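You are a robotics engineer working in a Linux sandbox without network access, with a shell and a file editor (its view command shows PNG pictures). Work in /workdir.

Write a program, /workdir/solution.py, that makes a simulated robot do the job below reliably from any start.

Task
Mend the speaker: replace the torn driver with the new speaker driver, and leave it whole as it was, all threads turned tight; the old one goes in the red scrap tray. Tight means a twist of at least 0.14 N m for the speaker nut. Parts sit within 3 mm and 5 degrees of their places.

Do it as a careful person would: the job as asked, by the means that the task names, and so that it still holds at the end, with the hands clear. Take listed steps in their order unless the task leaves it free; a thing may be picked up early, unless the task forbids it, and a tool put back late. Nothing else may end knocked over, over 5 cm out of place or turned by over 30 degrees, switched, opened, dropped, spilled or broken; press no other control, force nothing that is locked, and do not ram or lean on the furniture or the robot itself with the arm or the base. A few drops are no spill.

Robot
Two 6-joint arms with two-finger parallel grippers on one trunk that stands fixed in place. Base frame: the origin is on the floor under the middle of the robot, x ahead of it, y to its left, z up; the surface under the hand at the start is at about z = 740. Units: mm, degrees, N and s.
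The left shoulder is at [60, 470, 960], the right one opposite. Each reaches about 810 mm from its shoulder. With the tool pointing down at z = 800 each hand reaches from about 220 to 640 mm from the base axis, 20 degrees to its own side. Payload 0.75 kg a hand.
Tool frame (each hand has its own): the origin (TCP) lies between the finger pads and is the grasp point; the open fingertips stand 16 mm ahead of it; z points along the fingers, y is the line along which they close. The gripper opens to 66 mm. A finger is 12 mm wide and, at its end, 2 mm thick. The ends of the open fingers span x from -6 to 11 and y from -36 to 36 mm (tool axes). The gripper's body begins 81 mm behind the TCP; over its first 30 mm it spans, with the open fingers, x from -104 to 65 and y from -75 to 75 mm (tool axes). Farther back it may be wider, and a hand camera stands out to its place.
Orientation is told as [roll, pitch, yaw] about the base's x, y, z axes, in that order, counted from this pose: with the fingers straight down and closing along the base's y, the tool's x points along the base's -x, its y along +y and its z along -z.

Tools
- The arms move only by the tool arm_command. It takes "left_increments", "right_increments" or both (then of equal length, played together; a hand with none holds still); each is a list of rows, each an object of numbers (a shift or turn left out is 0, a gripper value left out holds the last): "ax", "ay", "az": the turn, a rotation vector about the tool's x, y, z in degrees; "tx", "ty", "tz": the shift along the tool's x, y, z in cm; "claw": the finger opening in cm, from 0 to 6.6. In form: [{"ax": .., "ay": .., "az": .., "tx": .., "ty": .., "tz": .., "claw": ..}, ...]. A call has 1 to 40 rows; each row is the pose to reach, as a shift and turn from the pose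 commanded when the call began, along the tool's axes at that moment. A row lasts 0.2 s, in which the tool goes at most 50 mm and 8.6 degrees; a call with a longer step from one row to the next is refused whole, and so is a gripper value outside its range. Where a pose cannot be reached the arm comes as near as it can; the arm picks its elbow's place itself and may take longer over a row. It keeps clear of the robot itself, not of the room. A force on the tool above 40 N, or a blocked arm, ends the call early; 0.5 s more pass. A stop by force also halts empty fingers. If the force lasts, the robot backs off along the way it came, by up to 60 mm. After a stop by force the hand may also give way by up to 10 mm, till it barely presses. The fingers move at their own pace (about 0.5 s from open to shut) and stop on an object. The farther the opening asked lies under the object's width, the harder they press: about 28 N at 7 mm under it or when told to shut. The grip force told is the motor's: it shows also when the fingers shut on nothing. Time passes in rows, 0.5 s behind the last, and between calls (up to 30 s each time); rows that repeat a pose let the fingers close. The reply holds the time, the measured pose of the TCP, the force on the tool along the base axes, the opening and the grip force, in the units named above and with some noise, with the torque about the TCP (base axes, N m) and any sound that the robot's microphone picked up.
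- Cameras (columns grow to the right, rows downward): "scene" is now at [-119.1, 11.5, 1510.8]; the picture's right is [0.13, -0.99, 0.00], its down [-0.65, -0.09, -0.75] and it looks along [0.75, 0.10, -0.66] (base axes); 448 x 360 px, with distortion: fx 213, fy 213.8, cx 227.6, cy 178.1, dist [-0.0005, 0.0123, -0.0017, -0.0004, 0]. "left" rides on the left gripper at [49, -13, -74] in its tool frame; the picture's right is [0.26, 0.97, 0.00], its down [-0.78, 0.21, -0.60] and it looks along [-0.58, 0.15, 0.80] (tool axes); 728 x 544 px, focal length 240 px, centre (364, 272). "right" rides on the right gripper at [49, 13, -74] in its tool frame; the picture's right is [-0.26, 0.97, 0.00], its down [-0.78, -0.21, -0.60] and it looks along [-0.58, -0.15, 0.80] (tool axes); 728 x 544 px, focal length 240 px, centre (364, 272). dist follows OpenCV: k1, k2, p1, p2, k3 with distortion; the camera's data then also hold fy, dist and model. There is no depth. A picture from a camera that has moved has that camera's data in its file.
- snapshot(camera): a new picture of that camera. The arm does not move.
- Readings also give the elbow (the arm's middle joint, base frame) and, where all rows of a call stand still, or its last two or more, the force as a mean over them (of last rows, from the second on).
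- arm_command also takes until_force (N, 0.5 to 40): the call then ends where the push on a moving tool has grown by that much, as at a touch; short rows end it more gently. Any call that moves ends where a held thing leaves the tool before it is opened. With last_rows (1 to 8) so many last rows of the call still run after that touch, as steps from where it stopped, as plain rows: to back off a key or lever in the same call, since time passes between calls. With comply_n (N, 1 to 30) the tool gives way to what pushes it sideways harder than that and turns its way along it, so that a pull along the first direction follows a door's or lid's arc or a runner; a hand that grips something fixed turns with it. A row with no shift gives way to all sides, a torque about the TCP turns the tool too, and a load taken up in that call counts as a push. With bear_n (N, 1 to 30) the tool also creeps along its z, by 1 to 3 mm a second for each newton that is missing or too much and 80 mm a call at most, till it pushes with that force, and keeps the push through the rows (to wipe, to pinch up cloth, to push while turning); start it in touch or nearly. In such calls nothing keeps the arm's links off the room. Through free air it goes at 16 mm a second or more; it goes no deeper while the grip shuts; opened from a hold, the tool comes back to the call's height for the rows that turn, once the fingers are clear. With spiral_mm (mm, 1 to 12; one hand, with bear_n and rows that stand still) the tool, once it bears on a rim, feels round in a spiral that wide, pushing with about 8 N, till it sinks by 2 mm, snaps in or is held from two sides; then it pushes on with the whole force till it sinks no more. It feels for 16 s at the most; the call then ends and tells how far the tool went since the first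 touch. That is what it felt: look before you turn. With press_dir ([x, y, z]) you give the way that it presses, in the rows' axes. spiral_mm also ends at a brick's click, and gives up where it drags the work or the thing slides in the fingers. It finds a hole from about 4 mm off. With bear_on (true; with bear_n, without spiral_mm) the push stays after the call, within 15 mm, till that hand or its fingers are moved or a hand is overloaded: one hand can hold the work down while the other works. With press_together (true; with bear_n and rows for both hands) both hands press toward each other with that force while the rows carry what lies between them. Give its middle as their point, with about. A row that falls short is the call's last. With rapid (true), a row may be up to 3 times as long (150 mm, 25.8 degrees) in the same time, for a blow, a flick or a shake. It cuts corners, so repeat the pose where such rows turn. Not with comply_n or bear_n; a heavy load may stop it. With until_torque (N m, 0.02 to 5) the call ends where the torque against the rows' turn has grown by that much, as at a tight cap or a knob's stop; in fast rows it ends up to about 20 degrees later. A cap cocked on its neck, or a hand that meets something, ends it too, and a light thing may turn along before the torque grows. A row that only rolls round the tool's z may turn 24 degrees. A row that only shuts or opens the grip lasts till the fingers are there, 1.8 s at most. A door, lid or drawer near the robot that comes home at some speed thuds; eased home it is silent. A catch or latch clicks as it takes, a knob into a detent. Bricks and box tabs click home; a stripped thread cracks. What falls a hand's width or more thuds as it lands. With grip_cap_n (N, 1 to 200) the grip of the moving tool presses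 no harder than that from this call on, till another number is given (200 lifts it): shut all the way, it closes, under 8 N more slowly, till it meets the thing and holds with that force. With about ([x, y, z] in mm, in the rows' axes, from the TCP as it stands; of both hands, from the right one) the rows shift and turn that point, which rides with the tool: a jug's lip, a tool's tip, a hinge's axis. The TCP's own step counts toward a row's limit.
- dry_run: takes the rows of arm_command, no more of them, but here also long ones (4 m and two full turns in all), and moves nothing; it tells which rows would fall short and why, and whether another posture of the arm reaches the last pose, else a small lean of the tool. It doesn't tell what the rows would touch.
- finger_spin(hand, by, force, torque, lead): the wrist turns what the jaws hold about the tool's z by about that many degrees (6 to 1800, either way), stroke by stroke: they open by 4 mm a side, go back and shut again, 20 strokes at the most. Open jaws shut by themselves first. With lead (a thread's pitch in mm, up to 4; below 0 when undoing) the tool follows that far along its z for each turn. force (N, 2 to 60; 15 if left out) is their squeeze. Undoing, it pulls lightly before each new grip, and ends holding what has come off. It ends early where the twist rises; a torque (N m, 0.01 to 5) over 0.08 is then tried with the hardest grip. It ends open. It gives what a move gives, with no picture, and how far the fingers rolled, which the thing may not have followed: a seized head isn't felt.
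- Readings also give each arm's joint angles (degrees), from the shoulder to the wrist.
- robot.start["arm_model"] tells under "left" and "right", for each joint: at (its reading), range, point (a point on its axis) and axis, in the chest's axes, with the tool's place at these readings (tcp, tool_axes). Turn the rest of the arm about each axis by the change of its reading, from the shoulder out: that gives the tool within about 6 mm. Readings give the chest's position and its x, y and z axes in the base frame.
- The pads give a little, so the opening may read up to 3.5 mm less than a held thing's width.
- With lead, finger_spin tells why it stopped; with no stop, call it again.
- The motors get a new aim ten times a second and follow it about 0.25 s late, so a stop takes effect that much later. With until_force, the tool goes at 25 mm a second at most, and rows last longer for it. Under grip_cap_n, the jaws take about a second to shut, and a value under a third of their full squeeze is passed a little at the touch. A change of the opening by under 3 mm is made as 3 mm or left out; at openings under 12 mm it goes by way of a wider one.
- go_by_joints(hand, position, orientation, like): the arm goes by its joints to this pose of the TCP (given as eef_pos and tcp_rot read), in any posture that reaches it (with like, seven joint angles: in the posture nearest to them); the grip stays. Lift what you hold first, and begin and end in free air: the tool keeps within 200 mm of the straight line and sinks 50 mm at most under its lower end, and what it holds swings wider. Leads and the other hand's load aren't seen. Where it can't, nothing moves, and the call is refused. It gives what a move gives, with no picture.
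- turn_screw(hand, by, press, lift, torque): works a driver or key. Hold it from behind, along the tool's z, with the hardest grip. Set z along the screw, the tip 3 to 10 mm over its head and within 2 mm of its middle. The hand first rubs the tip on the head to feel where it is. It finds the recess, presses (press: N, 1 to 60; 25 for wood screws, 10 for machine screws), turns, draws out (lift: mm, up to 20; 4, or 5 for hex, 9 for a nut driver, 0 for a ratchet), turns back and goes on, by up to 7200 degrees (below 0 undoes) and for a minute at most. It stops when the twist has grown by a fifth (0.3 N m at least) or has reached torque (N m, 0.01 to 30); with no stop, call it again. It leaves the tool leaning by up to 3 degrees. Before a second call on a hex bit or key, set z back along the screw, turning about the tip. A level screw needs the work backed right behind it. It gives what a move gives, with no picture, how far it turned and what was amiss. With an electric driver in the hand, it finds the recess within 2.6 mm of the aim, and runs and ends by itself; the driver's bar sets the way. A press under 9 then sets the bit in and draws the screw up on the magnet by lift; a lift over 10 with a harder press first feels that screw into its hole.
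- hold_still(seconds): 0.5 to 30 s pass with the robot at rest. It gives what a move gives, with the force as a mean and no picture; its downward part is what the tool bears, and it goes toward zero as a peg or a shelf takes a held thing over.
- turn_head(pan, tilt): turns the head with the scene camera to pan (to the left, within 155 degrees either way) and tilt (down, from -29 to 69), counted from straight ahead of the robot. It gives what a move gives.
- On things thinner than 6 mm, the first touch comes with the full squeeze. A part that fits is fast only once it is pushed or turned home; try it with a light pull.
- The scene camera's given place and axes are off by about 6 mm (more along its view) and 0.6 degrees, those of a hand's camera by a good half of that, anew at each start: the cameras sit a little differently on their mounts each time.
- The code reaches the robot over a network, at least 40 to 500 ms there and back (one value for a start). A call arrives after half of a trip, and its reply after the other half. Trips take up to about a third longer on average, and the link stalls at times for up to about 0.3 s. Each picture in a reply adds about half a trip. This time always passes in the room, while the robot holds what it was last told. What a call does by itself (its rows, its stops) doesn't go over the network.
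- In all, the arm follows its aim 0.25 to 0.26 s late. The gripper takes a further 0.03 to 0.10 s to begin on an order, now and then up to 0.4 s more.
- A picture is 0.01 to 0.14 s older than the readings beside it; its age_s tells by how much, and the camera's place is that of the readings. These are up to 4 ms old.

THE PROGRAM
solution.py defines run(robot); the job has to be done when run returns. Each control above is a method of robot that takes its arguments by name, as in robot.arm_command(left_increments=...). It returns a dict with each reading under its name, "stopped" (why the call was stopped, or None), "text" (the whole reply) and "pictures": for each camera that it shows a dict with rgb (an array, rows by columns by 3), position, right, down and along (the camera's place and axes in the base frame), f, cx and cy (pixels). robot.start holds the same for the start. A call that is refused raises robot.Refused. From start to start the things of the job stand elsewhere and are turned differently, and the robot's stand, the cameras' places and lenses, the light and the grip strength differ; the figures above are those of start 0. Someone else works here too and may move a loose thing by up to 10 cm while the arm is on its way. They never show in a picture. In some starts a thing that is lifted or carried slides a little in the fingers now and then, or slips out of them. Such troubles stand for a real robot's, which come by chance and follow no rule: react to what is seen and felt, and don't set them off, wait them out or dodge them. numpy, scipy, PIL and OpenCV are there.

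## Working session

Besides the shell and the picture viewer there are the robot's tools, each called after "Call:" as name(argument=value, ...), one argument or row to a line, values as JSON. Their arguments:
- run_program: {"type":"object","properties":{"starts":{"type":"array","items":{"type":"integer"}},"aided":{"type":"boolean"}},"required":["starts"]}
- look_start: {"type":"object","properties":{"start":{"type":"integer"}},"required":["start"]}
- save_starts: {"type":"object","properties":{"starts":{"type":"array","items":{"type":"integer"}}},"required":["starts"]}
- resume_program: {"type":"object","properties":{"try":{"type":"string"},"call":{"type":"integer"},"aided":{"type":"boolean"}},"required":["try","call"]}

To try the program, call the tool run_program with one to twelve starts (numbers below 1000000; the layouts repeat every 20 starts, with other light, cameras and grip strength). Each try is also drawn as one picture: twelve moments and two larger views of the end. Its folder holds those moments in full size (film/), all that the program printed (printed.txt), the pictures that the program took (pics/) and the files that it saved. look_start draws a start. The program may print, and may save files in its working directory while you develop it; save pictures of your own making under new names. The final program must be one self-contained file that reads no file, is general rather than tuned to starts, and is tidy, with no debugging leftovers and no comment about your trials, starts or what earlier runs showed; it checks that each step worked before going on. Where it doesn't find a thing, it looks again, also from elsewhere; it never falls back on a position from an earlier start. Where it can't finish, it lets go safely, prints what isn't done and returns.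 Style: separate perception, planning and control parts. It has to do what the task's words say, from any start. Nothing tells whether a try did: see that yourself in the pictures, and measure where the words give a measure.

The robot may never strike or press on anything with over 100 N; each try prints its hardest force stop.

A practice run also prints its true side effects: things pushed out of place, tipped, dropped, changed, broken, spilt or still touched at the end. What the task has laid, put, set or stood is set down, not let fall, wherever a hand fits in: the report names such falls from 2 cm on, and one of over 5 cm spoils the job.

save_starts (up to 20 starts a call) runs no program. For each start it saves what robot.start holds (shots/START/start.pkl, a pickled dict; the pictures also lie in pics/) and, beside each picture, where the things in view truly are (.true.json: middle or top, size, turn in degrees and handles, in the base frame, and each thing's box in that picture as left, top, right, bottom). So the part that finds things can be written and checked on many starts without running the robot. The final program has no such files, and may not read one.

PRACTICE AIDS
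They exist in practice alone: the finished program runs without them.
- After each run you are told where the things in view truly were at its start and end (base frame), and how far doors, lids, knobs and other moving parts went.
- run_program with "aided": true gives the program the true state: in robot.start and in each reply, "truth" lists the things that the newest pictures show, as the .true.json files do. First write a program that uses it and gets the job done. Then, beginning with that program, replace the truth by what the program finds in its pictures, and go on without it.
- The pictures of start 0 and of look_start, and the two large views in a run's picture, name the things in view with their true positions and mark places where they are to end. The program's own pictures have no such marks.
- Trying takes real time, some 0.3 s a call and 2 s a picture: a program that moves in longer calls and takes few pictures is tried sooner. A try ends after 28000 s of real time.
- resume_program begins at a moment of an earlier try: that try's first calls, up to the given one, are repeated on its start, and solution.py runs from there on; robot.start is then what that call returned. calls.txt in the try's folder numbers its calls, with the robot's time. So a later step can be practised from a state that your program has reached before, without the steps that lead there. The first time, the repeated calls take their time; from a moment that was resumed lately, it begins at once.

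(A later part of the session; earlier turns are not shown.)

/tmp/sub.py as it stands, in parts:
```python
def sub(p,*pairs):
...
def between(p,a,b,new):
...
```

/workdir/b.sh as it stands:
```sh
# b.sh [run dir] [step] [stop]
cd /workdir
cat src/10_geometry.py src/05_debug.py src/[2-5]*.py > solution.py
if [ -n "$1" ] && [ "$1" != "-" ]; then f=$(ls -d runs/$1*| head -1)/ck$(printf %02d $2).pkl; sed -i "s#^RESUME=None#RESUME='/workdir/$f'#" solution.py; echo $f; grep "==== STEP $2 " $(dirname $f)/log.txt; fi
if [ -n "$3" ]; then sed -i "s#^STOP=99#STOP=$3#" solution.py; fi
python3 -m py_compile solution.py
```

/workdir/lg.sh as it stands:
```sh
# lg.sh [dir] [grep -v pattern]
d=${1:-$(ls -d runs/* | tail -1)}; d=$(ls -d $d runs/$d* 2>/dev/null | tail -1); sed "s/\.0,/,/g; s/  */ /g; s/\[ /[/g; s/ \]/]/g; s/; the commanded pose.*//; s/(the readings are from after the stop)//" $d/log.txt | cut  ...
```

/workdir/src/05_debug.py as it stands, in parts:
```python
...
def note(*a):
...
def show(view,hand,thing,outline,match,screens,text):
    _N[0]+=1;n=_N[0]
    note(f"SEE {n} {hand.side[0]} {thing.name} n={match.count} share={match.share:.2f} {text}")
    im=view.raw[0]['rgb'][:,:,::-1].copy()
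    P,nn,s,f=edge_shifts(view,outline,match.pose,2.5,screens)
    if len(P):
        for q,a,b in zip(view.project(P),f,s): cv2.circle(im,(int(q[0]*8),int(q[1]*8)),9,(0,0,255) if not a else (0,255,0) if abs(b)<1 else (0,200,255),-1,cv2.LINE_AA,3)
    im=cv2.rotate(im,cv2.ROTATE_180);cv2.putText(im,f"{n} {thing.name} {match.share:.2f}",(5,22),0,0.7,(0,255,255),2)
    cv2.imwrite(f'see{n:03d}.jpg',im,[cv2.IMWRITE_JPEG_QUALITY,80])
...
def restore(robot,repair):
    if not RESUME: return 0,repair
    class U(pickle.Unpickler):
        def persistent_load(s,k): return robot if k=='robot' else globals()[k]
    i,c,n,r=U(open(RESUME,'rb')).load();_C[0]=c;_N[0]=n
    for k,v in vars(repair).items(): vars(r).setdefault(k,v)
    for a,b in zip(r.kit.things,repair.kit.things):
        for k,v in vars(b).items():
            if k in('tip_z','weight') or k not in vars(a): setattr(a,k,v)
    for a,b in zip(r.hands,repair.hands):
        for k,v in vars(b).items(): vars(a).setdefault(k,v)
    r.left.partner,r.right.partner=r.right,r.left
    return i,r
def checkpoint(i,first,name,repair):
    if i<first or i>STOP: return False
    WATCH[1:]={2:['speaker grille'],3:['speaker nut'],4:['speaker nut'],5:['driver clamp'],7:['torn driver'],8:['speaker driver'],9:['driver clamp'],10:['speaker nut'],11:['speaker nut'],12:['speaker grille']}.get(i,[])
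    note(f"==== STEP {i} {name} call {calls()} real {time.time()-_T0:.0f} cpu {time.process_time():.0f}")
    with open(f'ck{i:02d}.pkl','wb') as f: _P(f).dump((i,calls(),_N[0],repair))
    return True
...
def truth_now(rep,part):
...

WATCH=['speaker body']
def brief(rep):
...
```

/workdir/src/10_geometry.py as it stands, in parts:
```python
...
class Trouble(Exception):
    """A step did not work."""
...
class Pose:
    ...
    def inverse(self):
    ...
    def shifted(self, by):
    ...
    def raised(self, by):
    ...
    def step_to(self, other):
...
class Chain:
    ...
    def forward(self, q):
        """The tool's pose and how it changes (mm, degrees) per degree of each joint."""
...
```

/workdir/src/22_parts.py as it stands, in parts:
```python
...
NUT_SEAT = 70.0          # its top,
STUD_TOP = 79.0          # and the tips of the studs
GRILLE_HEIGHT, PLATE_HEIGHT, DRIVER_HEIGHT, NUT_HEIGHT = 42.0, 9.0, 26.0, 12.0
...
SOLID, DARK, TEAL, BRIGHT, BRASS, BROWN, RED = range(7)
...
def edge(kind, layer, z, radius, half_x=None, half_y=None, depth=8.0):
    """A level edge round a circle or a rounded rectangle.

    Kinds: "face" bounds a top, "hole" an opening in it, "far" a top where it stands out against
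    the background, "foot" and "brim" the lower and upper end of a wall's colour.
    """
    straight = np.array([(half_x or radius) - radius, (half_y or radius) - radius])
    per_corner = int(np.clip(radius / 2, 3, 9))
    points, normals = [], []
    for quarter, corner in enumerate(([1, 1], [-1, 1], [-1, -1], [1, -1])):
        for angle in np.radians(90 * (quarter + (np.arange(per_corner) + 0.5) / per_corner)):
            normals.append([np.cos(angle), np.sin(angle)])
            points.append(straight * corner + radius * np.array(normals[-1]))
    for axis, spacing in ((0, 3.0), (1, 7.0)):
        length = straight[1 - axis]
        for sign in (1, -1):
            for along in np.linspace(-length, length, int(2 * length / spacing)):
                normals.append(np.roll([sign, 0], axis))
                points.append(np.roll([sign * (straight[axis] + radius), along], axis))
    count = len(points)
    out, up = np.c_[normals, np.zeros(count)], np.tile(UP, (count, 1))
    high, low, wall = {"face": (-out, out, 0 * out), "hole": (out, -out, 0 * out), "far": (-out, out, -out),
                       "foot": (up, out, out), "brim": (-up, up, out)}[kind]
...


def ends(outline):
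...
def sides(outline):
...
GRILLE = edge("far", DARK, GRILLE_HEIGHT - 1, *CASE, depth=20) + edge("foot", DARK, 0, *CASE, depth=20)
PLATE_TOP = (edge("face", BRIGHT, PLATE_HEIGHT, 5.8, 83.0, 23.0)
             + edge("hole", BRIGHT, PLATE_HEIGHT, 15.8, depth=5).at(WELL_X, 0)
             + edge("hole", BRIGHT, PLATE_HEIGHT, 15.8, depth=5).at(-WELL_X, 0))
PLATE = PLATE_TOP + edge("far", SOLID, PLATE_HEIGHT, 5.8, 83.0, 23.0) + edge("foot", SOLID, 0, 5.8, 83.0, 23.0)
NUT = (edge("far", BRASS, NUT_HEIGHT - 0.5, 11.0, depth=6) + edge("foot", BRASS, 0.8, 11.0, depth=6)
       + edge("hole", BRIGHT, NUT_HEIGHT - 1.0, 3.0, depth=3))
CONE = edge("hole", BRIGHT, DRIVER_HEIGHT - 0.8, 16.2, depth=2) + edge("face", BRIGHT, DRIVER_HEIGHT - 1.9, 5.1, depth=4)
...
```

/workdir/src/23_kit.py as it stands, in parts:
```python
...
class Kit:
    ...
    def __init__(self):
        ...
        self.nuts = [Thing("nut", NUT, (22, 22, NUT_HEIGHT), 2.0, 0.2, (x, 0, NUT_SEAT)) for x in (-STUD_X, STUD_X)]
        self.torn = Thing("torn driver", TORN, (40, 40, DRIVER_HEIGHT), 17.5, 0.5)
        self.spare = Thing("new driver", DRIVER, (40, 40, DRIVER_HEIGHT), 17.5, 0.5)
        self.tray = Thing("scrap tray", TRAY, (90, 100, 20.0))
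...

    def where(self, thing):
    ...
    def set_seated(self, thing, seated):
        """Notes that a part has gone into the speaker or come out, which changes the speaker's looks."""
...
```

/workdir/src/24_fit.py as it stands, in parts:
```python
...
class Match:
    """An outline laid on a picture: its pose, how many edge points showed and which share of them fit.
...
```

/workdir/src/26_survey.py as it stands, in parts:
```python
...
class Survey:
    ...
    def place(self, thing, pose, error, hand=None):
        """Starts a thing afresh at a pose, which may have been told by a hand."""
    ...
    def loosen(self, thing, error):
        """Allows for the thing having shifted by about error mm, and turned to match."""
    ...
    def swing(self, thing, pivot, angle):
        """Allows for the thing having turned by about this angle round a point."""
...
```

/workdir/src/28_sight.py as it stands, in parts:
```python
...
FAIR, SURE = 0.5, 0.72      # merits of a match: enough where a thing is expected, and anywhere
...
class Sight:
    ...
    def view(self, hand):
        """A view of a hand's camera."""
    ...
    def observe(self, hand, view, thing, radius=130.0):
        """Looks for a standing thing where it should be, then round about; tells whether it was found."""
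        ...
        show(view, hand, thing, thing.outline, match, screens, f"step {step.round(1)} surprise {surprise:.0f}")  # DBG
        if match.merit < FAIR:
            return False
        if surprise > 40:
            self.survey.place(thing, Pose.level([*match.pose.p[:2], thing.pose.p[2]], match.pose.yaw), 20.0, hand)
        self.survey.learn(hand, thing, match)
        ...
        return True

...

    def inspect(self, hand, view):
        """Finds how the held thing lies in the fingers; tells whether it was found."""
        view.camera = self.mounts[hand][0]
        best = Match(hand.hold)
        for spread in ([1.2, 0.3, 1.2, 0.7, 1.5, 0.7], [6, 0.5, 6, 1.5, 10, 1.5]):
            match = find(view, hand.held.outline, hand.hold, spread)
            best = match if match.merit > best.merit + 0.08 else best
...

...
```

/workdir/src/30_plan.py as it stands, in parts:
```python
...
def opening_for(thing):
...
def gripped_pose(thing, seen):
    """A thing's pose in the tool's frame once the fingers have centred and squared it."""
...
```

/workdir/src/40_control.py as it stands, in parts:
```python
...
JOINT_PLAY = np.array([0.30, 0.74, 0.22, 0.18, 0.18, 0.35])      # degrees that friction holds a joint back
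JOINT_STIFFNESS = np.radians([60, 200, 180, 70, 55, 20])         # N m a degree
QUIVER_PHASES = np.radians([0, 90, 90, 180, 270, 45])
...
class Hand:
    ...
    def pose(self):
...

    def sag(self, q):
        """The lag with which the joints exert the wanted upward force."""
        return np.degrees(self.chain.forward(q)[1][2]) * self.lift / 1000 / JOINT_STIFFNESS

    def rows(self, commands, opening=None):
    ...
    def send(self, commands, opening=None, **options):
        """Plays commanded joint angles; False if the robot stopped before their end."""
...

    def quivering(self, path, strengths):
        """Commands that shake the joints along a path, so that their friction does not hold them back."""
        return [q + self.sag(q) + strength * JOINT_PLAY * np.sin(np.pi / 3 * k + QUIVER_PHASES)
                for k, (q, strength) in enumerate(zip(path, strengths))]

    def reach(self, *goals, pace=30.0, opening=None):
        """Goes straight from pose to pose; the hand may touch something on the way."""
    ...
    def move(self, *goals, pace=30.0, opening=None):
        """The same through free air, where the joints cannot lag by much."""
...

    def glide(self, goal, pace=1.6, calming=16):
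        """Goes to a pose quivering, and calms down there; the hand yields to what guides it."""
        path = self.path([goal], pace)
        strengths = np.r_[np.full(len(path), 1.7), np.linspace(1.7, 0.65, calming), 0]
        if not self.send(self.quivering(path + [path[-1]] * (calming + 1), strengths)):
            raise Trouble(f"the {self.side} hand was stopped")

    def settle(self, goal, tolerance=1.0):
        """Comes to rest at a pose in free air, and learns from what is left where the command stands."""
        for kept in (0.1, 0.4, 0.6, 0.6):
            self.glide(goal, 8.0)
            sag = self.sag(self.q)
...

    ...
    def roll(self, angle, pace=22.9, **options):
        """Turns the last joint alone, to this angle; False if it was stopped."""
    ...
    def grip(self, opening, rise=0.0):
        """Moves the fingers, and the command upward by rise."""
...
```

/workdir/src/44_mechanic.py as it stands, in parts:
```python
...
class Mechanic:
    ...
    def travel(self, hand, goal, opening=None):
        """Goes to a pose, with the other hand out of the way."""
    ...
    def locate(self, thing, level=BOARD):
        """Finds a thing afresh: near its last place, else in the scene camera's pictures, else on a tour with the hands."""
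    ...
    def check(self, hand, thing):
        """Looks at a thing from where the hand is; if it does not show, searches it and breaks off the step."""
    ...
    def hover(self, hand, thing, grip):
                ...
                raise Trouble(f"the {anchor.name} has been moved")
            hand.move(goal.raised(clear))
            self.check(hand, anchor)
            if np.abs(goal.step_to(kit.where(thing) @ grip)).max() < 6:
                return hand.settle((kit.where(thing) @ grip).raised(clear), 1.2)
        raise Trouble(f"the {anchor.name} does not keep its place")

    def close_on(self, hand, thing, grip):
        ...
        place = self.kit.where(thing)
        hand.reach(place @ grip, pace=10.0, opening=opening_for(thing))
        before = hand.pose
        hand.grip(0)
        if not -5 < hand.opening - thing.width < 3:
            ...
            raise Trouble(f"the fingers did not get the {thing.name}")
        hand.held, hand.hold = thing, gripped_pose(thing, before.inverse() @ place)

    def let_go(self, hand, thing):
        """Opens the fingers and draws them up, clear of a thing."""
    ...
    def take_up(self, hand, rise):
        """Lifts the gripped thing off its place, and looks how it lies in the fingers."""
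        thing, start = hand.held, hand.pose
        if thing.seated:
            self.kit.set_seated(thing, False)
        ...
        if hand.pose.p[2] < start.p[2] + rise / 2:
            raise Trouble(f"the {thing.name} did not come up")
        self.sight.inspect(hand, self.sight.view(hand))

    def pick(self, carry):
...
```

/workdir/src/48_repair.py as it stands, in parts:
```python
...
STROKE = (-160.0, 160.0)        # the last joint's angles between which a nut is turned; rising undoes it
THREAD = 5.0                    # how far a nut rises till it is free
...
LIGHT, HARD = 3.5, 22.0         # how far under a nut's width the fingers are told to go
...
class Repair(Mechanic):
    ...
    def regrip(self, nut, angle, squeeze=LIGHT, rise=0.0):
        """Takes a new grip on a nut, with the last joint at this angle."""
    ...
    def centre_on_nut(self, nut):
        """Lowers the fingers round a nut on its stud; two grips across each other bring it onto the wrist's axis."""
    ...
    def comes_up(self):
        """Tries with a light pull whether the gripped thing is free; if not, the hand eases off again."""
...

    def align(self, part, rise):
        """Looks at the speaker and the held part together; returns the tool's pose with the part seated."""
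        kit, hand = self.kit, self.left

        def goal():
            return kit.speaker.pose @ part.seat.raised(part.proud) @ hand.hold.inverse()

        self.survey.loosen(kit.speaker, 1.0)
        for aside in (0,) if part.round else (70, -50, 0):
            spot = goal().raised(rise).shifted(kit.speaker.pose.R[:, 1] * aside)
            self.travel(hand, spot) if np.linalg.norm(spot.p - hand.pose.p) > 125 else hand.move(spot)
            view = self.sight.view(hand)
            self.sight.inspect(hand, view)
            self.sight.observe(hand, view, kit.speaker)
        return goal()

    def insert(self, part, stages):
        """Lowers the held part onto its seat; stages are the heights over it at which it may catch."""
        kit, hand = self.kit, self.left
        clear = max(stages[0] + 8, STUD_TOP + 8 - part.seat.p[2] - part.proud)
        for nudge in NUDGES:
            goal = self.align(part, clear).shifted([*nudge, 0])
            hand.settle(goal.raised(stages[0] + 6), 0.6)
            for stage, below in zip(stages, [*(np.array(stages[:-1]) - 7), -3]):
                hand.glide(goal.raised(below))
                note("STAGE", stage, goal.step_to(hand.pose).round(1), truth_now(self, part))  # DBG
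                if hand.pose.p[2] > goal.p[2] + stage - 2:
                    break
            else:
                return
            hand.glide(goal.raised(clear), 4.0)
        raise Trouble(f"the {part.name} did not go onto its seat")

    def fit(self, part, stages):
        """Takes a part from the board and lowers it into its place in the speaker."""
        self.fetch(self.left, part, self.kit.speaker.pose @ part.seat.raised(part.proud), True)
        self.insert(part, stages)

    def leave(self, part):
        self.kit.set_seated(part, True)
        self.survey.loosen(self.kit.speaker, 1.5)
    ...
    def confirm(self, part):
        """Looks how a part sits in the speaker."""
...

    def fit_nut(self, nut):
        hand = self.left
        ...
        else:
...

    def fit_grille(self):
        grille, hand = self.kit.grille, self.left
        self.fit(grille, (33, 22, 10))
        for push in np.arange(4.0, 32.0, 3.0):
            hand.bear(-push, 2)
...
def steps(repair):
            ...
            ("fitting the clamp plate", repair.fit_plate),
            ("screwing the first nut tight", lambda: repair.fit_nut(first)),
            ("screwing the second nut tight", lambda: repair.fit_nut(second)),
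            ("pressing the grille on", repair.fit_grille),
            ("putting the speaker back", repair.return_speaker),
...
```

View /workdir/pics/a.png

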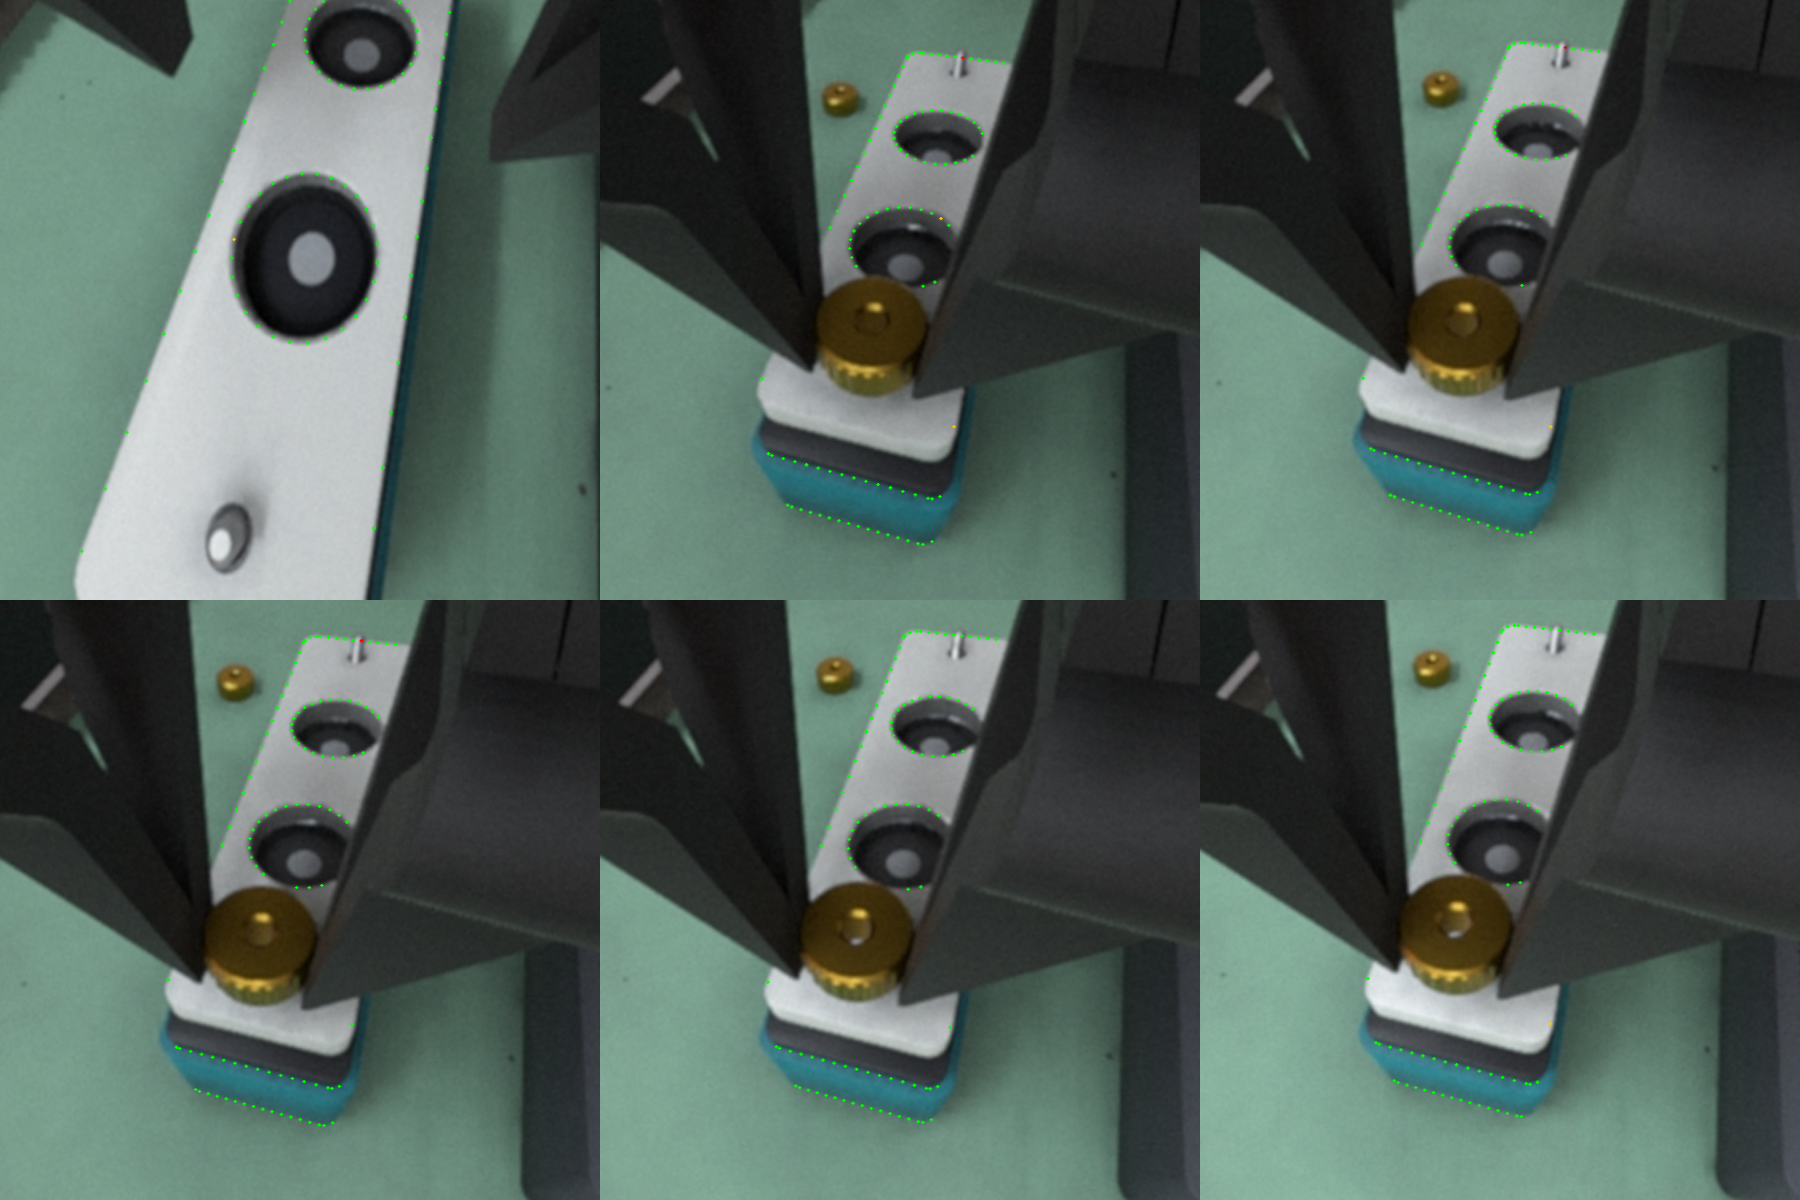

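```bash
cd /workdir; cat dev/sub.py; python3 - <<'E'
exec(open('/workdir/dev/sub.py').read())
sub('22_parts.py',
"per_corner = int(np.clip(radius / 2, 3, 9))","per_corner = int(np.clip(radius / 1.3, 3, 9))",
"""PLATE_TOP = (edge("face", BRIGHT, PLATE_HEIGHT, 5.8, 83.0, 23.0)
""","""PLATE_TOP = (sides(edge("face", BRIGHT, PLATE_HEIGHT, 5.8, 83.0, 23.0))
             + ends(edge("far", BRIGHT, PLATE_HEIGHT, 5.8, 83.0, 23.0))
""",
"""NUT = (edge("far", BRASS, NUT_HEIGHT - 0.5, 11.0, depth=6) + edge("foot", BRASS, 0.8, 11.0, depth=6)
       + edge("hole", BRIGHT, NUT_HEIGHT - 1.0, 3.0, depth=3))""",
"""NUT = edge("far", BRASS, NUT_HEIGHT - 0.5, 11.0, depth=6) + edge("foot", BRASS, 0.8, 11.0, depth=6)""")
sub('23_kit.py','TORN, (40, 40, DRIVER_HEIGHT), 17.5','TORN, (40, 40, DRIVER_HEIGHT), 18.5','DRIVER, (40, 40, DRIVER_HEIGHT), 17.5','DRIVER, (40, 40, DRIVER_HEIGHT), 18.5')
sub('28_sight.py',
"""        if match.merit < FAIR:
            return False
        if surprise > 40:
""","""        if match.merit < (SURE if surprise > 40 else FAIR):
            return False
        if surprise > 40:
""",
'''    def inspect(self, hand, view):
        """Finds how the held thing lies in the fingers; tells whether it was found."""
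        view.camera = self.mounts[hand][0]
        best = Match(hand.hold)
        for spread in ([1.2, 0.3, 1.2, 0.7, 1.5, 0.7], [6, 0.5, 6, 1.5, 10, 1.5]):
''','''    def inspect(self, hand, view, standing=False):
        """Finds how the held thing lies in the fingers; tells whether it was found.

        A picture tells little about distance. So a thing that still stands keeps its known
        height, and one that has been carried is taken to have slid along the fingers.
        """
        view.camera = self.mounts[hand][0]
        best = Match(hand.hold)
        spreads = (([2.5, 0.3, 0.2, 0.5, 0.5, 0.7], [8, 0.5, 0.5, 1.5, 1.5, 1.5]) if standing else
                   ([0.3, 0.2, 1.5, 0.4, 0.8, 0.5], [3, 0.5, 6, 1.5, 10, 1.5]))
        for spread in spreads:
''')
sub('40_control.py',
'''    def sag(self, q):
        """The lag with which the joints exert the wanted upward force."""
        return np.degrees(self.chain.forward(q)[1][2]) * self.lift / 1000 / JOINT_STIFFNESS
''','''    def give(self, q):
        """The lag with which the joints exert one newton upward."""
        return np.degrees(self.chain.forward(q)[1][2]) / 1000 / JOINT_STIFFNESS

    def sag(self, q):
        return self.lift * self.give(q)
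''',
'''    def quivering(self, path, strengths):
        """Commands that shake the joints along a path, so that their friction does not hold them back."""
        return [q + self.sag(q) + strength * JOINT_PLAY * np.sin(np.pi / 3 * k + QUIVER_PHASES)
                for k, (q, strength) in enumerate(zip(path, strengths))]

''','',
'''    def glide(self, goal, pace=1.6, calming=16):
        """Goes to a pose quivering, and calms down there; the hand yields to what guides it."""
        path = self.path([goal], pace)
        strengths = np.r_[np.full(len(path), 1.7), np.linspace(1.7, 0.65, calming), 0]
        if not self.send(self.quivering(path + [path[-1]] * (calming + 1), strengths)):
            raise Trouble(f"the {self.side} hand was stopped")
''','''    def glide(self, goal, pace=1.6, calming=16, lift=None):
        """Goes to a pose, changes there to exerting this upward force, and calms down.

        The joints quiver meanwhile, which frees them of their friction: the hand yields to what guides it.
        """
        steps = [(q, self.lift, 1.7) for q in self.path([goal], pace)]
        end = steps[-1][0]
        if lift is not None:
            steps += [(end, force, 1.7) for force in np.linspace(self.lift, lift, 6)]
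            self.lift = lift
        steps += [(end, self.lift, strength) for strength in (*np.linspace(1.7, 0.65, calming), 0)]
        if not self.send([q + force * self.give(q) + strength * JOINT_PLAY * np.sin(np.pi / 3 * k + QUIVER_PHASES)
                          for k, (q, force, strength) in enumerate(steps)]):
            raise Trouble(f"the {self.side} hand was stopped")
''',
'''    def settle(self, goal, tolerance=1.0):''','''    def settle(self, goal):''',
'''        for kept in (0.1, 0.4, 0.6, 0.6):
''','''        for kept, tolerance in ((0.2, 1.0), (0.5, 1.8), (0.6, 2.5), (0.6, 2.5)):
''')
sub('44_mechanic.py',
"hand.settle((kit.where(thing) @ grip).raised(clear), 1.2)","hand.settle((kit.where(thing) @ grip).raised(clear))",
'''        hand.reach(place @ grip, pace=10.0, opening=opening_for(thing))
        before = hand.pose
''','''        hand.glide(place @ grip, 5.0, 10)
        before = hand.pose
''',
'''            hand.move(goal.raised(clear))
            self.check(hand, anchor)
''','''            hand.move(goal.raised(clear), opening=opening_for(thing))
            self.check(hand, anchor)
''',
'''        """Lifts the gripped thing off its place, and looks how it lies in the fingers."""
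        thing, start = hand.held, hand.pose
''','''        """Looks how the gripped thing lies in the fingers, and lifts it off its place."""
        thing, start = hand.held, hand.pose
        self.sight.inspect(hand, self.sight.view(hand), standing=True)
''',
'''            raise Trouble(f"the {thing.name} did not come up")
        self.sight.inspect(hand, self.sight.view(hand))
''','''            raise Trouble(f"the {thing.name} did not come up")
''')
E
grep -n "" src/48_repair.py | sed -n '1,12p'
```

```text
def sub(p,*pairs):
    p='/workdir/src/'+p; s=open(p).read()
    for a,b in zip(pairs[::2],pairs[1::2]):
        assert a in s,(p,a); s=s.replace(a,b)
    open(p,'w').write(s)
def between(p,a,b,new):
    p='/workdir/src/'+p; s=open(p).read()
    i=s.index(a); j=s.index(b,i) if b else len(s)
    open(p,'w').write(s[:i]+new+s[j:])
1:
2:
3:# =============================================================================
4:# Control: the steps of the repair
5:# =============================================================================
6:
7:STROKE = (-160.0, 160.0)        # the last joint's angles between which a nut is turned; rising undoes it
8:THREAD = 5.0                    # how far a nut rises till it is free
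9:LEAD = 0.7                      # and how far with each stroke
10:LIGHT, HARD = 3.5, 22.0         # how far under a nut's width the fingers are told to go
11:NUDGES = [(0, 0), (0, 0), (1.5, 0), (-1.5, 0), (0, 1.5), (0, -1.5)]
12:
```

```bash
cd /workdir; python3 - <<'E'
exec(open('/workdir/dev/sub.py').read())
sub('44_mechanic.py','''        before = hand.pose
        hand.grip(0)''','''        hand.grip(0)''','gripped_pose(thing, before.inverse() @ place)','gripped_pose(thing, hand.pose.inverse() @ place)')
sub('48_repair.py',
'''LEAD = 0.7                      # and how far with each stroke
''','''PITCH = 0.8                     # and how far with each turn
LEAD = PITCH * (STROKE[1] - STROKE[0]) / 360
''',
'''NUDGES = [(0, 0), (0, 0), (1.5, 0), (-1.5, 0), (0, 1.5), (0, -1.5)]
''','''FEELING = 3.0                   # the push with which a part feels for its seat
NUDGES = [(0, 0), (2.5, 0), (-2.5, 0), (0, 2.5), (0, -2.5)]
''')
between('48_repair.py','    def align(self','    def fit(self','''    def align(self, part, rise):
        """Looks at the speaker and the held part together; returns the tool's pose with the part seated."""
        kit, hand = self.kit, self.left

        def goal():
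            return kit.speaker.pose @ part.seat.raised(part.proud) @ hand.hold.inverse()

        self.survey.loosen(kit.speaker, 1.0)
        for aside in (0, 0) if part.round else (70, -50):
            spot = goal().raised(rise).shifted(kit.speaker.pose.R[:, 1] * aside)
            self.travel(hand, spot) if np.linalg.norm(spot.p - hand.pose.p) > 125 else hand.move(spot)
            if aside <= 0:
                hand.glide(spot, 8.0)
            view = self.sight.view(hand)
            self.sight.inspect(hand, view)
            if not self.sight.observe(hand, view, kit.speaker):
                self.locate(kit.speaker)
                raise Trouble("the speaker was not where it had been")
        return goal()

    def feel_in(self, part, goal, ledge):
        """Presses the held part lightly on a ledge over its seat, here and round about, till it sinks past it."""
        hand = self.left
        for nudge in NUDGES:
            hand.glide(goal.shifted(self.kit.speaker.pose.R @ [*nudge, ledge]), calming=8, lift=part.weight - FEELING)
            note("STAGE", ledge, nudge, goal.step_to(hand.pose).round(1), truth_now(self, part))  # DBG
            if hand.pose.p[2] < goal.p[2] + ledge - 3.2:
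                return True
        return False

    def insert(self, part, ledges):
        """Lowers the held part onto its seat; ledges are the heights over it at which it may catch."""
        hand = self.left
        clear = max(ledges[0], STUD_TOP - part.seat.p[2] - part.proud) + 8
        for _ in range(3):
            goal = self.align(part, clear)
            hand.move(goal.raised(clear))
            hand.settle(goal.raised(ledges[0] + 6))
            if all(self.feel_in(part, goal, ledge) for ledge in ledges):
                return hand.glide(goal, calming=8)
            hand.lift = part.weight
            hand.glide(goal.raised(clear), 4.0, 8)
        raise Trouble(f"the {part.name} did not go onto its seat")

''')
between('48_repair.py','    def fit_nut(self','    def fit_grille','''    def screw(self, nut, depth):
        """Turns the gripped nut in by at most depth; False if it grew stiff before."""
        hand, start = self.left, self.left.q[5]
        free = hand.roll(max(STROKE[0], start - 360 * depth / PITCH), until_torque=0.07)
        nut.proud += PITCH * (hand.q[5] - start) / 360
        note("   proud", round(nut.proud, 2))  # DBG
        return free

    def run_down(self, nut, gap):
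        """Turns a nut in till it stands this gap over its seat; False if it grew stiff before."""
        while nut.proud > gap + 0.05:
            self.regrip(nut, STROKE[1], rise=-LEAD * (0 < nut.proud < THREAD - LEAD / 2))
            if not self.screw(nut, nut.proud - gap):
                return False
        return True

    def start_nut(self, nut):
        """Sets a nut on its stud and turns it in till it holds."""
        hand = self.left
        nut.proud = THREAD
        self.fit(nut, (STUD_TOP - NUT_SEAT - THREAD,))
        self.screw(nut, LEAD)
        hand.lift = nut.weight
        if self.comes_up():
            raise Trouble("a nut did not catch its thread")
        self.kit.set_seated(nut, True)
        hand.held = None

    def take_nut(self, nut):
        if nut.seated:
            self.centre_on_nut(nut)
        else:
            self.start_nut(nut)

    def leave_nut(self, nut):
        self.survey.swing(self.kit.speaker, self.kit.where(nut).p, 6.0)
        self.survey.loosen(self.kit.speaker, 2.0)
        self.let_go(self.left, nut)
        note("CONF", self.confirm(nut))  # DBG

    def place_nut(self, nut):
        """The plate would tip under one nut alone, so the first one stops just short of it."""
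        self.take_nut(nut)
        self.run_down(nut, 0.5)
        self.leave_nut(nut)

    def tighten_nut(self, nut):
        hand = self.left
        self.take_nut(nut)
        self.run_down(nut, -2.0)
        self.regrip(nut, 100, HARD)
        for _ in range(16):
            c = hand.q + hand.lag - [0, 0, 0, 0, 0, 3]
            hand.send([c] * 4)
            if hand.torque[2] > 0.29:
                break
        self.leave_nut(nut)

''')
sub('48_repair.py','''            ("screwing the first nut tight", lambda: repair.fit_nut(first)),
            ("screwing the second nut tight", lambda: repair.fit_nut(second)),
''','''            ("screwing the first nut on", lambda: repair.place_nut(first)),
            ("screwing the second nut on and tight", lambda: repair.tighten_nut(second)),
            ("screwing the first nut tight", lambda: repair.tighten_nut(first)),
''','''        self.fit(grille, (33, 22, 10))
''','''        self.fit(grille, (33, 24, 15))
''')
sub('05_debug.py',"10:['speaker nut'],11:['speaker nut'],12:['speaker grille']","10:['speaker nut','driver clamp'],11:['speaker nut','driver clamp'],12:['speaker nut','driver clamp'],13:['speaker grille']",
"if k in('tip_z','weight') or","if k in('tip_z','weight') or",
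"    r.left.partner,r.right.partner=r.right,r.left\n","    r.left.partner,r.right.partner=r.right,r.left\n    for n in r.kit.nuts: n.outline=NUT\n",
"""        view.raw""" if 0 else "WATCH=['speaker body']","WATCH=['speaker body']")
E
sh b.sh 026 8
```

```text
runs/026_start12/ck08.pkl
==== STEP 8 fitting the new driver call 274 real 756 cpu 17
```

Call:
resume_program(
  try="026_start12",
  call=274,
  aided=true,
)

```text
start 12: the program ran to its end; ended at 1270 s after 280 calls; force stops 2, the hardest at 41 N; side effects: none; picture: runs/027_start12/film.png
truly, at the start (base frame, mm): speaker body middle [326.0, 106.0, 789.0], turned -88.0 degrees; speaker driver middle [393.0, 342.0, 763.0], turned -19.0 degrees; speaker grille middle [326.0, 106.0, 817.0], turned -88.0 degrees; red scrap tray top [322.0, -188.0, 744.0], turned -74.0 degrees; scrap tray middle [322.0, -188.0, 750.0], turned -74.0 degrees; work board middle [461.0, 208.0, 745.0], turned -88.0 degrees; speaker leaflet middle [635.0, 213.0, 883.0], turned -88.0 degrees
truly, at the end (base frame, mm): speaker body middle [334.0, 105.0, 789.0], turned -89.0 degrees; speaker grille middle [334.0, 105.0, 817.0], turned -90.0 degrees; torn driver middle [326.0, -183.0, 757.0], turned -105.0 degrees; red scrap tray top [324.0, -186.0, 744.0], turned -74.0 degrees; work board middle [461.0, 208.0, 745.0], turned -88.0 degrees; scrap tray middle [324.0, -186.0, 750.0], turned -74.0 degrees; speaker leaflet middle [635.0, 213.0, 883.0], turned -88.0 degrees
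The speaker is mended and the torn driver lies in the scrap tray.
```

```bash
cd /workdir; sh lg.sh 027 | grep -v '^ [lr] #' | grep -v '^ at ' | cut -c1-170 | head -120
```

```text
==== STEP 8 fitting the new driver call 274 real 710 cpu 2
SEE 40 l new driver n=69 share=0.97 step [-1.2 2.9 -0.6 0.1 0. -0.1] surprise 2
SEE 41 l new driver n=69 share=0.96 step [0. 0.2 0.1 -0.1 -0.1 0.] surprise 0
 settle [-1.2 -2.8 -2.4 -0.1 0.2 0.2]
 settle [-0.1 0.1 0.5 -0.1 0.2 0.]
SEE 42 l new driver n=64 share=0.89 held [-1.2 -0.1 0.1 0.1 -0.3 -0.]
SEE 43 l new driver n=64 share=0.84 held [0. 0.1 0.3 0.1 0.1 0.]
SEE 44 l speaker n=85 share=0.86 step [-0. -2.2 1.5 -0.5 -0.3 -0.] surprise 2
SEE 45 l new driver n=64 share=0.86 held [0. 0. -0. -0. 0. -0.]
SEE 46 l speaker n=86 share=0.88 step [0.3 -0.5 0.3 -0.3 -0.2 0.] surprise 1
 settle [-0.6 -1.1 4. -0.6 0.1 0.1]
 settle [0.8 -0.3 3. -0.2 -0.1 -0.]
STAGE 16.0 (0, 0) [-0.8 4.1 12.3 0.7 0.5 0.2] true [1. 0.9 15.] yaw 104.0 tilt 0 body [357, 107, 789.0] -88.0 0
STAGE 6 (0, 0) [-0.8 3.5 2.4 0.6 0.5 0.] true [0. 0.9 5.] yaw 104.0 tilt 0 body [357, 107, 789.0] -88.0 0
SEE 47 l speaker n=180 share=0.79 step [0.4 -0.3 0.1 -0.5 -0.4 -0.1] surprise 2
SEE 48 l new driver n=48 share=1.00 part [0.5 0.6 -1.5 -0. 2.1 0.]
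==== STEP 9 fitting the clamp plate call 301 real 778 cpu 6
SEE 49 l clamp plate n=185 share=1.00 step [-3. -0.4 -2.1 0.1 0.3 -0.5] surprise 6
SEE 50 l clamp plate n=201 share=1.00 step [0.2 0.5 -1.4 0.1 0.1 -0.1] surprise 4
 settle [0.5 0.7 -0.7 0.3 0.2 0.5]
SEE 51 l clamp plate n=182 share=1.00 held [-1. 0.2 -0.1 -0. -0.1 0.]
SEE 52 l clamp plate n=182 share=0.89 held [0.2 0. -0. 0.1 0.2 -0.1]
SEE 53 l speaker n=86 share=0.86 step [0.5 1.9 -0.8 -0. -0.6 -0.4] surprise 5
SEE 54 l clamp plate n=182 share=0.91 held [-0.1 -0. -0.1 -0. 0. -0.]
SEE 55 l speaker n=74 share=0.85 step [0.5 -1.2 2.4 -0.8 0.2 0.4] surprise 11
 settle [0.9 -4.5 7. -0.6 -0.6 -0.5]
 settle [1.9 -0.9 -1. -0.4 0. 0.1]
 settle [-1.3 2. -0.1 0.3 0.3 0.2]
STAGE 18.0 (0, 0) [-0.8 0.9 12.6 0.4 0.3 -0.1] true [1. -0. 13.5] yaw -88.0 tilt 1 body [356, 107, 789.0] -88.0 0
STAGE 6 (0, 0) [-0.8 1.1 1.6 0.3 0.1 -0.1] true [1. -0. 2.5] yaw -88.0 tilt 1 body [356, 107, 789.0] -88.0 0
SEE 56 l speaker n=135 share=0.99 step [-0.8 -0.7 -0.6 0.4 -0.1 -0.2] surprise 2
SEE 57 l clamp plate n=135 share=0.99 part [0. -0. -0.2 -0.4 -0.4 -0.]
==== STEP 10 screwing the first nut on call 326 real 840 cpu 10
SEE 58 l nut n=28 share=0.89 step [-0.1 2.1 -1.9 0. 0.2 -0.] surprise 3
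SEE 59 l nut n=29 share=0.86 step [-0.2 0.4 0.2 -0.1 0. 0.] surprise 1
 settle [0.7 0.6 -1.8 0.2 -0. 0.2]
SEE 60 l nut n=22 share=0.95 held [0.2 0.2 -0.2 -0. 0. 0.]
SEE 61 l nut n=22 share=0.91 held [-0.1 -0.1 -0.1 0. -0.3 0.]
SEE 62 l speaker n=118 share=0.98 step [-0.2 1.5 0.2 0.5 -0.1 0.] surprise 1
SEE 63 l nut n=22 share=1.00 held [-0.1 -0. 0.1 0.1 -0.3 0.]
SEE 64 l speaker n=116 share=0.98 step [0.4 0.4 0. 0.3 -0.2 0.] surprise 1
 settle [-0.4 -1.7 7.6 -0.8 -0.3 -0.1]
 settle [-0.1 -0.2 -1.3 -0. 0.1 -0.]
STAGE 4.0 (0, 0) [-2.8 2. -0.1 0.6 0.4 -0.1] true [-0. 0.2 5.] yaw 115.0 tilt 0 body [354, 108, 789.0] -89.0 0
 proud 4.32
 proud 3.61
 proud 2.91
 proud 2.2
 proud 1.49
 proud 0.78
 proud 0.5
SEE 65 l speaker n=172 share=1.00 step [-1.2 -0.3 0.2 0.1 0.1 -1.1] surprise 1
SEE 66 l nut n=29 share=1.00 part [1.7 0.5 -1.9 1.8 -1.1 -0.]
CONF [1.66 0.53 -1.88 1.79 -1.05 -0.01]
==== STEP 11 screwing the second nut on and tight call 377 real 1052 cpu 17
SEE 67 l nut n=28 share=0.89 step [1.4 -0.1 -1.3 -0.1 0. -0.] surprise 2
SEE 68 l nut n=29 share=0.93 step [0.3 0.2 0.2 -0.1 0.1 0.1] surprise 1
 settle [-0. 1.7 -1.9 0.3 0.2 0.4]
 settle [-2.6 0.1 -2.5 0.3 0.5 -0.1]
 settle [1.1 -0.7 0.4 -0.1 -0.1 0.1]
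SEE 69 l nut n=22 share=0.95 held [0.4 0.3 -0.3 0. -0.1 0.]
SEE 70 l nut n=22 share=1.00 held [0.1 -0.2 -0.4 -0.1 -0.3 -0.]
SEE 71 l speaker n=56 share=0.98 step [1.2 -1.4 2.8 -0.2 -0.4 -0.2] surprise 3
SEE 72 l nut n=22 share=1.00 held [-0. -0. -0. 0. -0.2 0.]
SEE 73 l speaker n=58 share=1.00 step [0.5 0.1 0. 0.2 -0.3 0.] surprise 1
 settle [-1.2 -0.1 0.9 -0. -0. -0.]
 settle [1.2 1.5 -0.4 0.2 -0.1 0.2]
 settle [1.1 -0.8 -0.6 -0.1 0. -0.1]
STAGE 4.0 (0, 0) [-0.2 0.5 3.3 0.1 0. -0.] true [-2. 1.8 9.] yaw 78.0 tilt 1 body [355, 107, 789.0] -89.0 0
STAGE 4.0 (2.5, 0) [-1.6 3.3 1.5 0.5 0.4 -0.2] true [1. -0.5 7.] yaw 77.0 tilt 0 body [353, 107, 789.0] -88.0 0
STAGE 4.0 (-2.5, 0) [-0.6 -2.3 2.9 0.2 0.3 -0.] true [-5. -1.3 9.] yaw 77.0 tilt 0 body [353, 107, 789.0] -88.0 0
STAGE 4.0 (0, 2.5) [-1.8 1.3 1.9 0.4 0.2 -0.] true [-1. -0.4 8.] yaw 77.0 tilt 1 body [353, 107, 789.0] -88.0 0
STAGE 4.0 (0, -2.5) [-0.4 2.2 -0.9 0.7 0.8 0.1] true [0. -0.4 5.] yaw 77.0 tilt 0 body [354, 107, 790.0] -88.0 1
 proud 4.35
 proud 3.64
 proud 2.93
 proud 2.22
 proud 1.51
TROUBLE the fingers did not get the nut
SEE 74 l speaker n=108 share=0.94 step [-3.1 -11.5 0.8 -0.3 0.1 3.4] surprise 124
SEE 75 l speaker n=74 share=0.88 step [0.8 -0.1 -0.4 0.3 -0.2 -0.] surprise 3
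 settle [0.8 -1.2 1.7 -0.4 -0.1 0.3]
 settle [0.4 -0.2 -0.2 -0.1 0.1 -0.3]
 proud 0.81
 proud 0.1
 proud -0.14
SEE 76 l speaker n=83 share=0.84 step [0.5 0.9 0.1 0.4 -0.2 -0.3] surprise 1
SEE 77 l nut n=30 share=0.87 part [4.1 -0.9 -5.9 -6.9 -3.1 -0.2]
CONF [4.14 -0.86 -5.93 -6.94 -3.11 -0.18]
==== STEP 12 screwing the first nut tight call 473 real 1466 cpu 23
SEE 78 l speaker n=174 share=0.96 step [-1.1 1.6 -1.1 0.3 -0. -0.] surprise 1
SEE 79 l speaker n=167 share=0.96 step [0.1 -0.2 -0.1 -0. -0. -0.] surprise 0
 settle [-1.1 -0.8 4.9 -0.4 -0. -0.5]
 settle [-0.8 -0.7 1.7 -0.3 0.1 0.]
 proud 0.19
SEE 80 l speaker n=172 share=0.96 step [-1.4 -0.9 0.2 0. -0.1 -0.9] surprise 1
SEE 81 l nut n=30 share=0.97 part [1.4 -0.1 -2.4 1.9 -0.2 -0.]
CONF [1.39 -0.07 -2.36 1.86 -0.2 -0.]
==== STEP 13 pressing the grille on call 500 real 1530 cpu 25
SEE 82 l grille n=84 share=0.99 step [-2.4 -0.6 1.3 -0.2 -0. -0.6] surprise 3
SEE 83 l grille n=69 share=1.00 step [0.5 -0.6 0.6 -0. -0. 0.1] surprise 2
 settle [-1.4 1.3 -0.4 0.4 0.4 -0.2]
 settle [-0.6 1.3 -2.2 0.4 0.2 -0.2]
SEE 84 l grille n=64 share=0.95 held [-1.7 0.1 -0.2 -0. -0. 0.2]
SEE 85 l grille n=64 share=0.78 held [-0. -0.1 -0.5 -0.1 0.9 -0.4]
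SEE 86 l speaker n=55 share=0.96 step [-0.2 0.6 -1.8 0.1 0.1 -0.2] surprise 2
SEE 87 l grille n=64 share=0.92 held [-0. 0.1 0.4 0.2 -0.3 0.2]
SEE 88 l speaker n=6 share=1.00 step [-0.4 0.1 0.6 0.1 0.1 0.] surprise 1
 settle [0. -0.7 -1.1 -0.1 0.3 0.1]
STAGE 33 (0, 0) [-1.2 2. 28.4 0.5 0.4 0.1] true [0.2 3. 27.] yaw -87.0 tilt 1 body [351, 95, 789.0] -87.0 0
STAGE 24 (0, 0) [-1.1 2.8 18.8 0.7 0.6 0.1] true [1.1 1.9 18.] yaw -87.0 tilt 1 body [351, 95, 789.0] -87.0 0
STAGE 15 (0, 0) [0.1 2.7 11.8 0.5 0.2 0.1] true [1.1 0.9 10.] yaw -87.0 tilt 1 body [351, 95, 789.0] -87.0 0
PUSH 4.0 true [-0.9 1.1 1.] yaw -87.0 tilt 0 body [351, 95, 789.0] -87.0 0
PUSH 7.0 true [-1. 0.1 1.] yaw -87.0 tilt 0 body [351, 95, 789.0] -87.0 0
PUSH 10.0 true [-1. 0.1 1.] yaw -87.0 tilt 0 body [351, 95, 789.0] -87.0 0
PUSH 13.0 true [-1. 0.1 1.] yaw -87.0 tilt 0 body [351, 95, 789.0] -87.0 0
PUSH 16.0 true [-1. 0.1 1.] yaw -87.0 tilt 0 body [351, 95, 789.0] -87.0 0
PUSH 19.0 true [-1. 0.1 1.] yaw -87.0 tilt 0 body [351, 95, 789.0] -87.0 0
PUSH 22.0 true [0. 0. -0.] yaw -87.0 tilt 0 body [351, 95, 789.0] -87.0 0
PUSH 25.0 true [0. 0. -0.] yaw -87.0 tilt 0 body [351, 95, 789.0] -87.0 0
```

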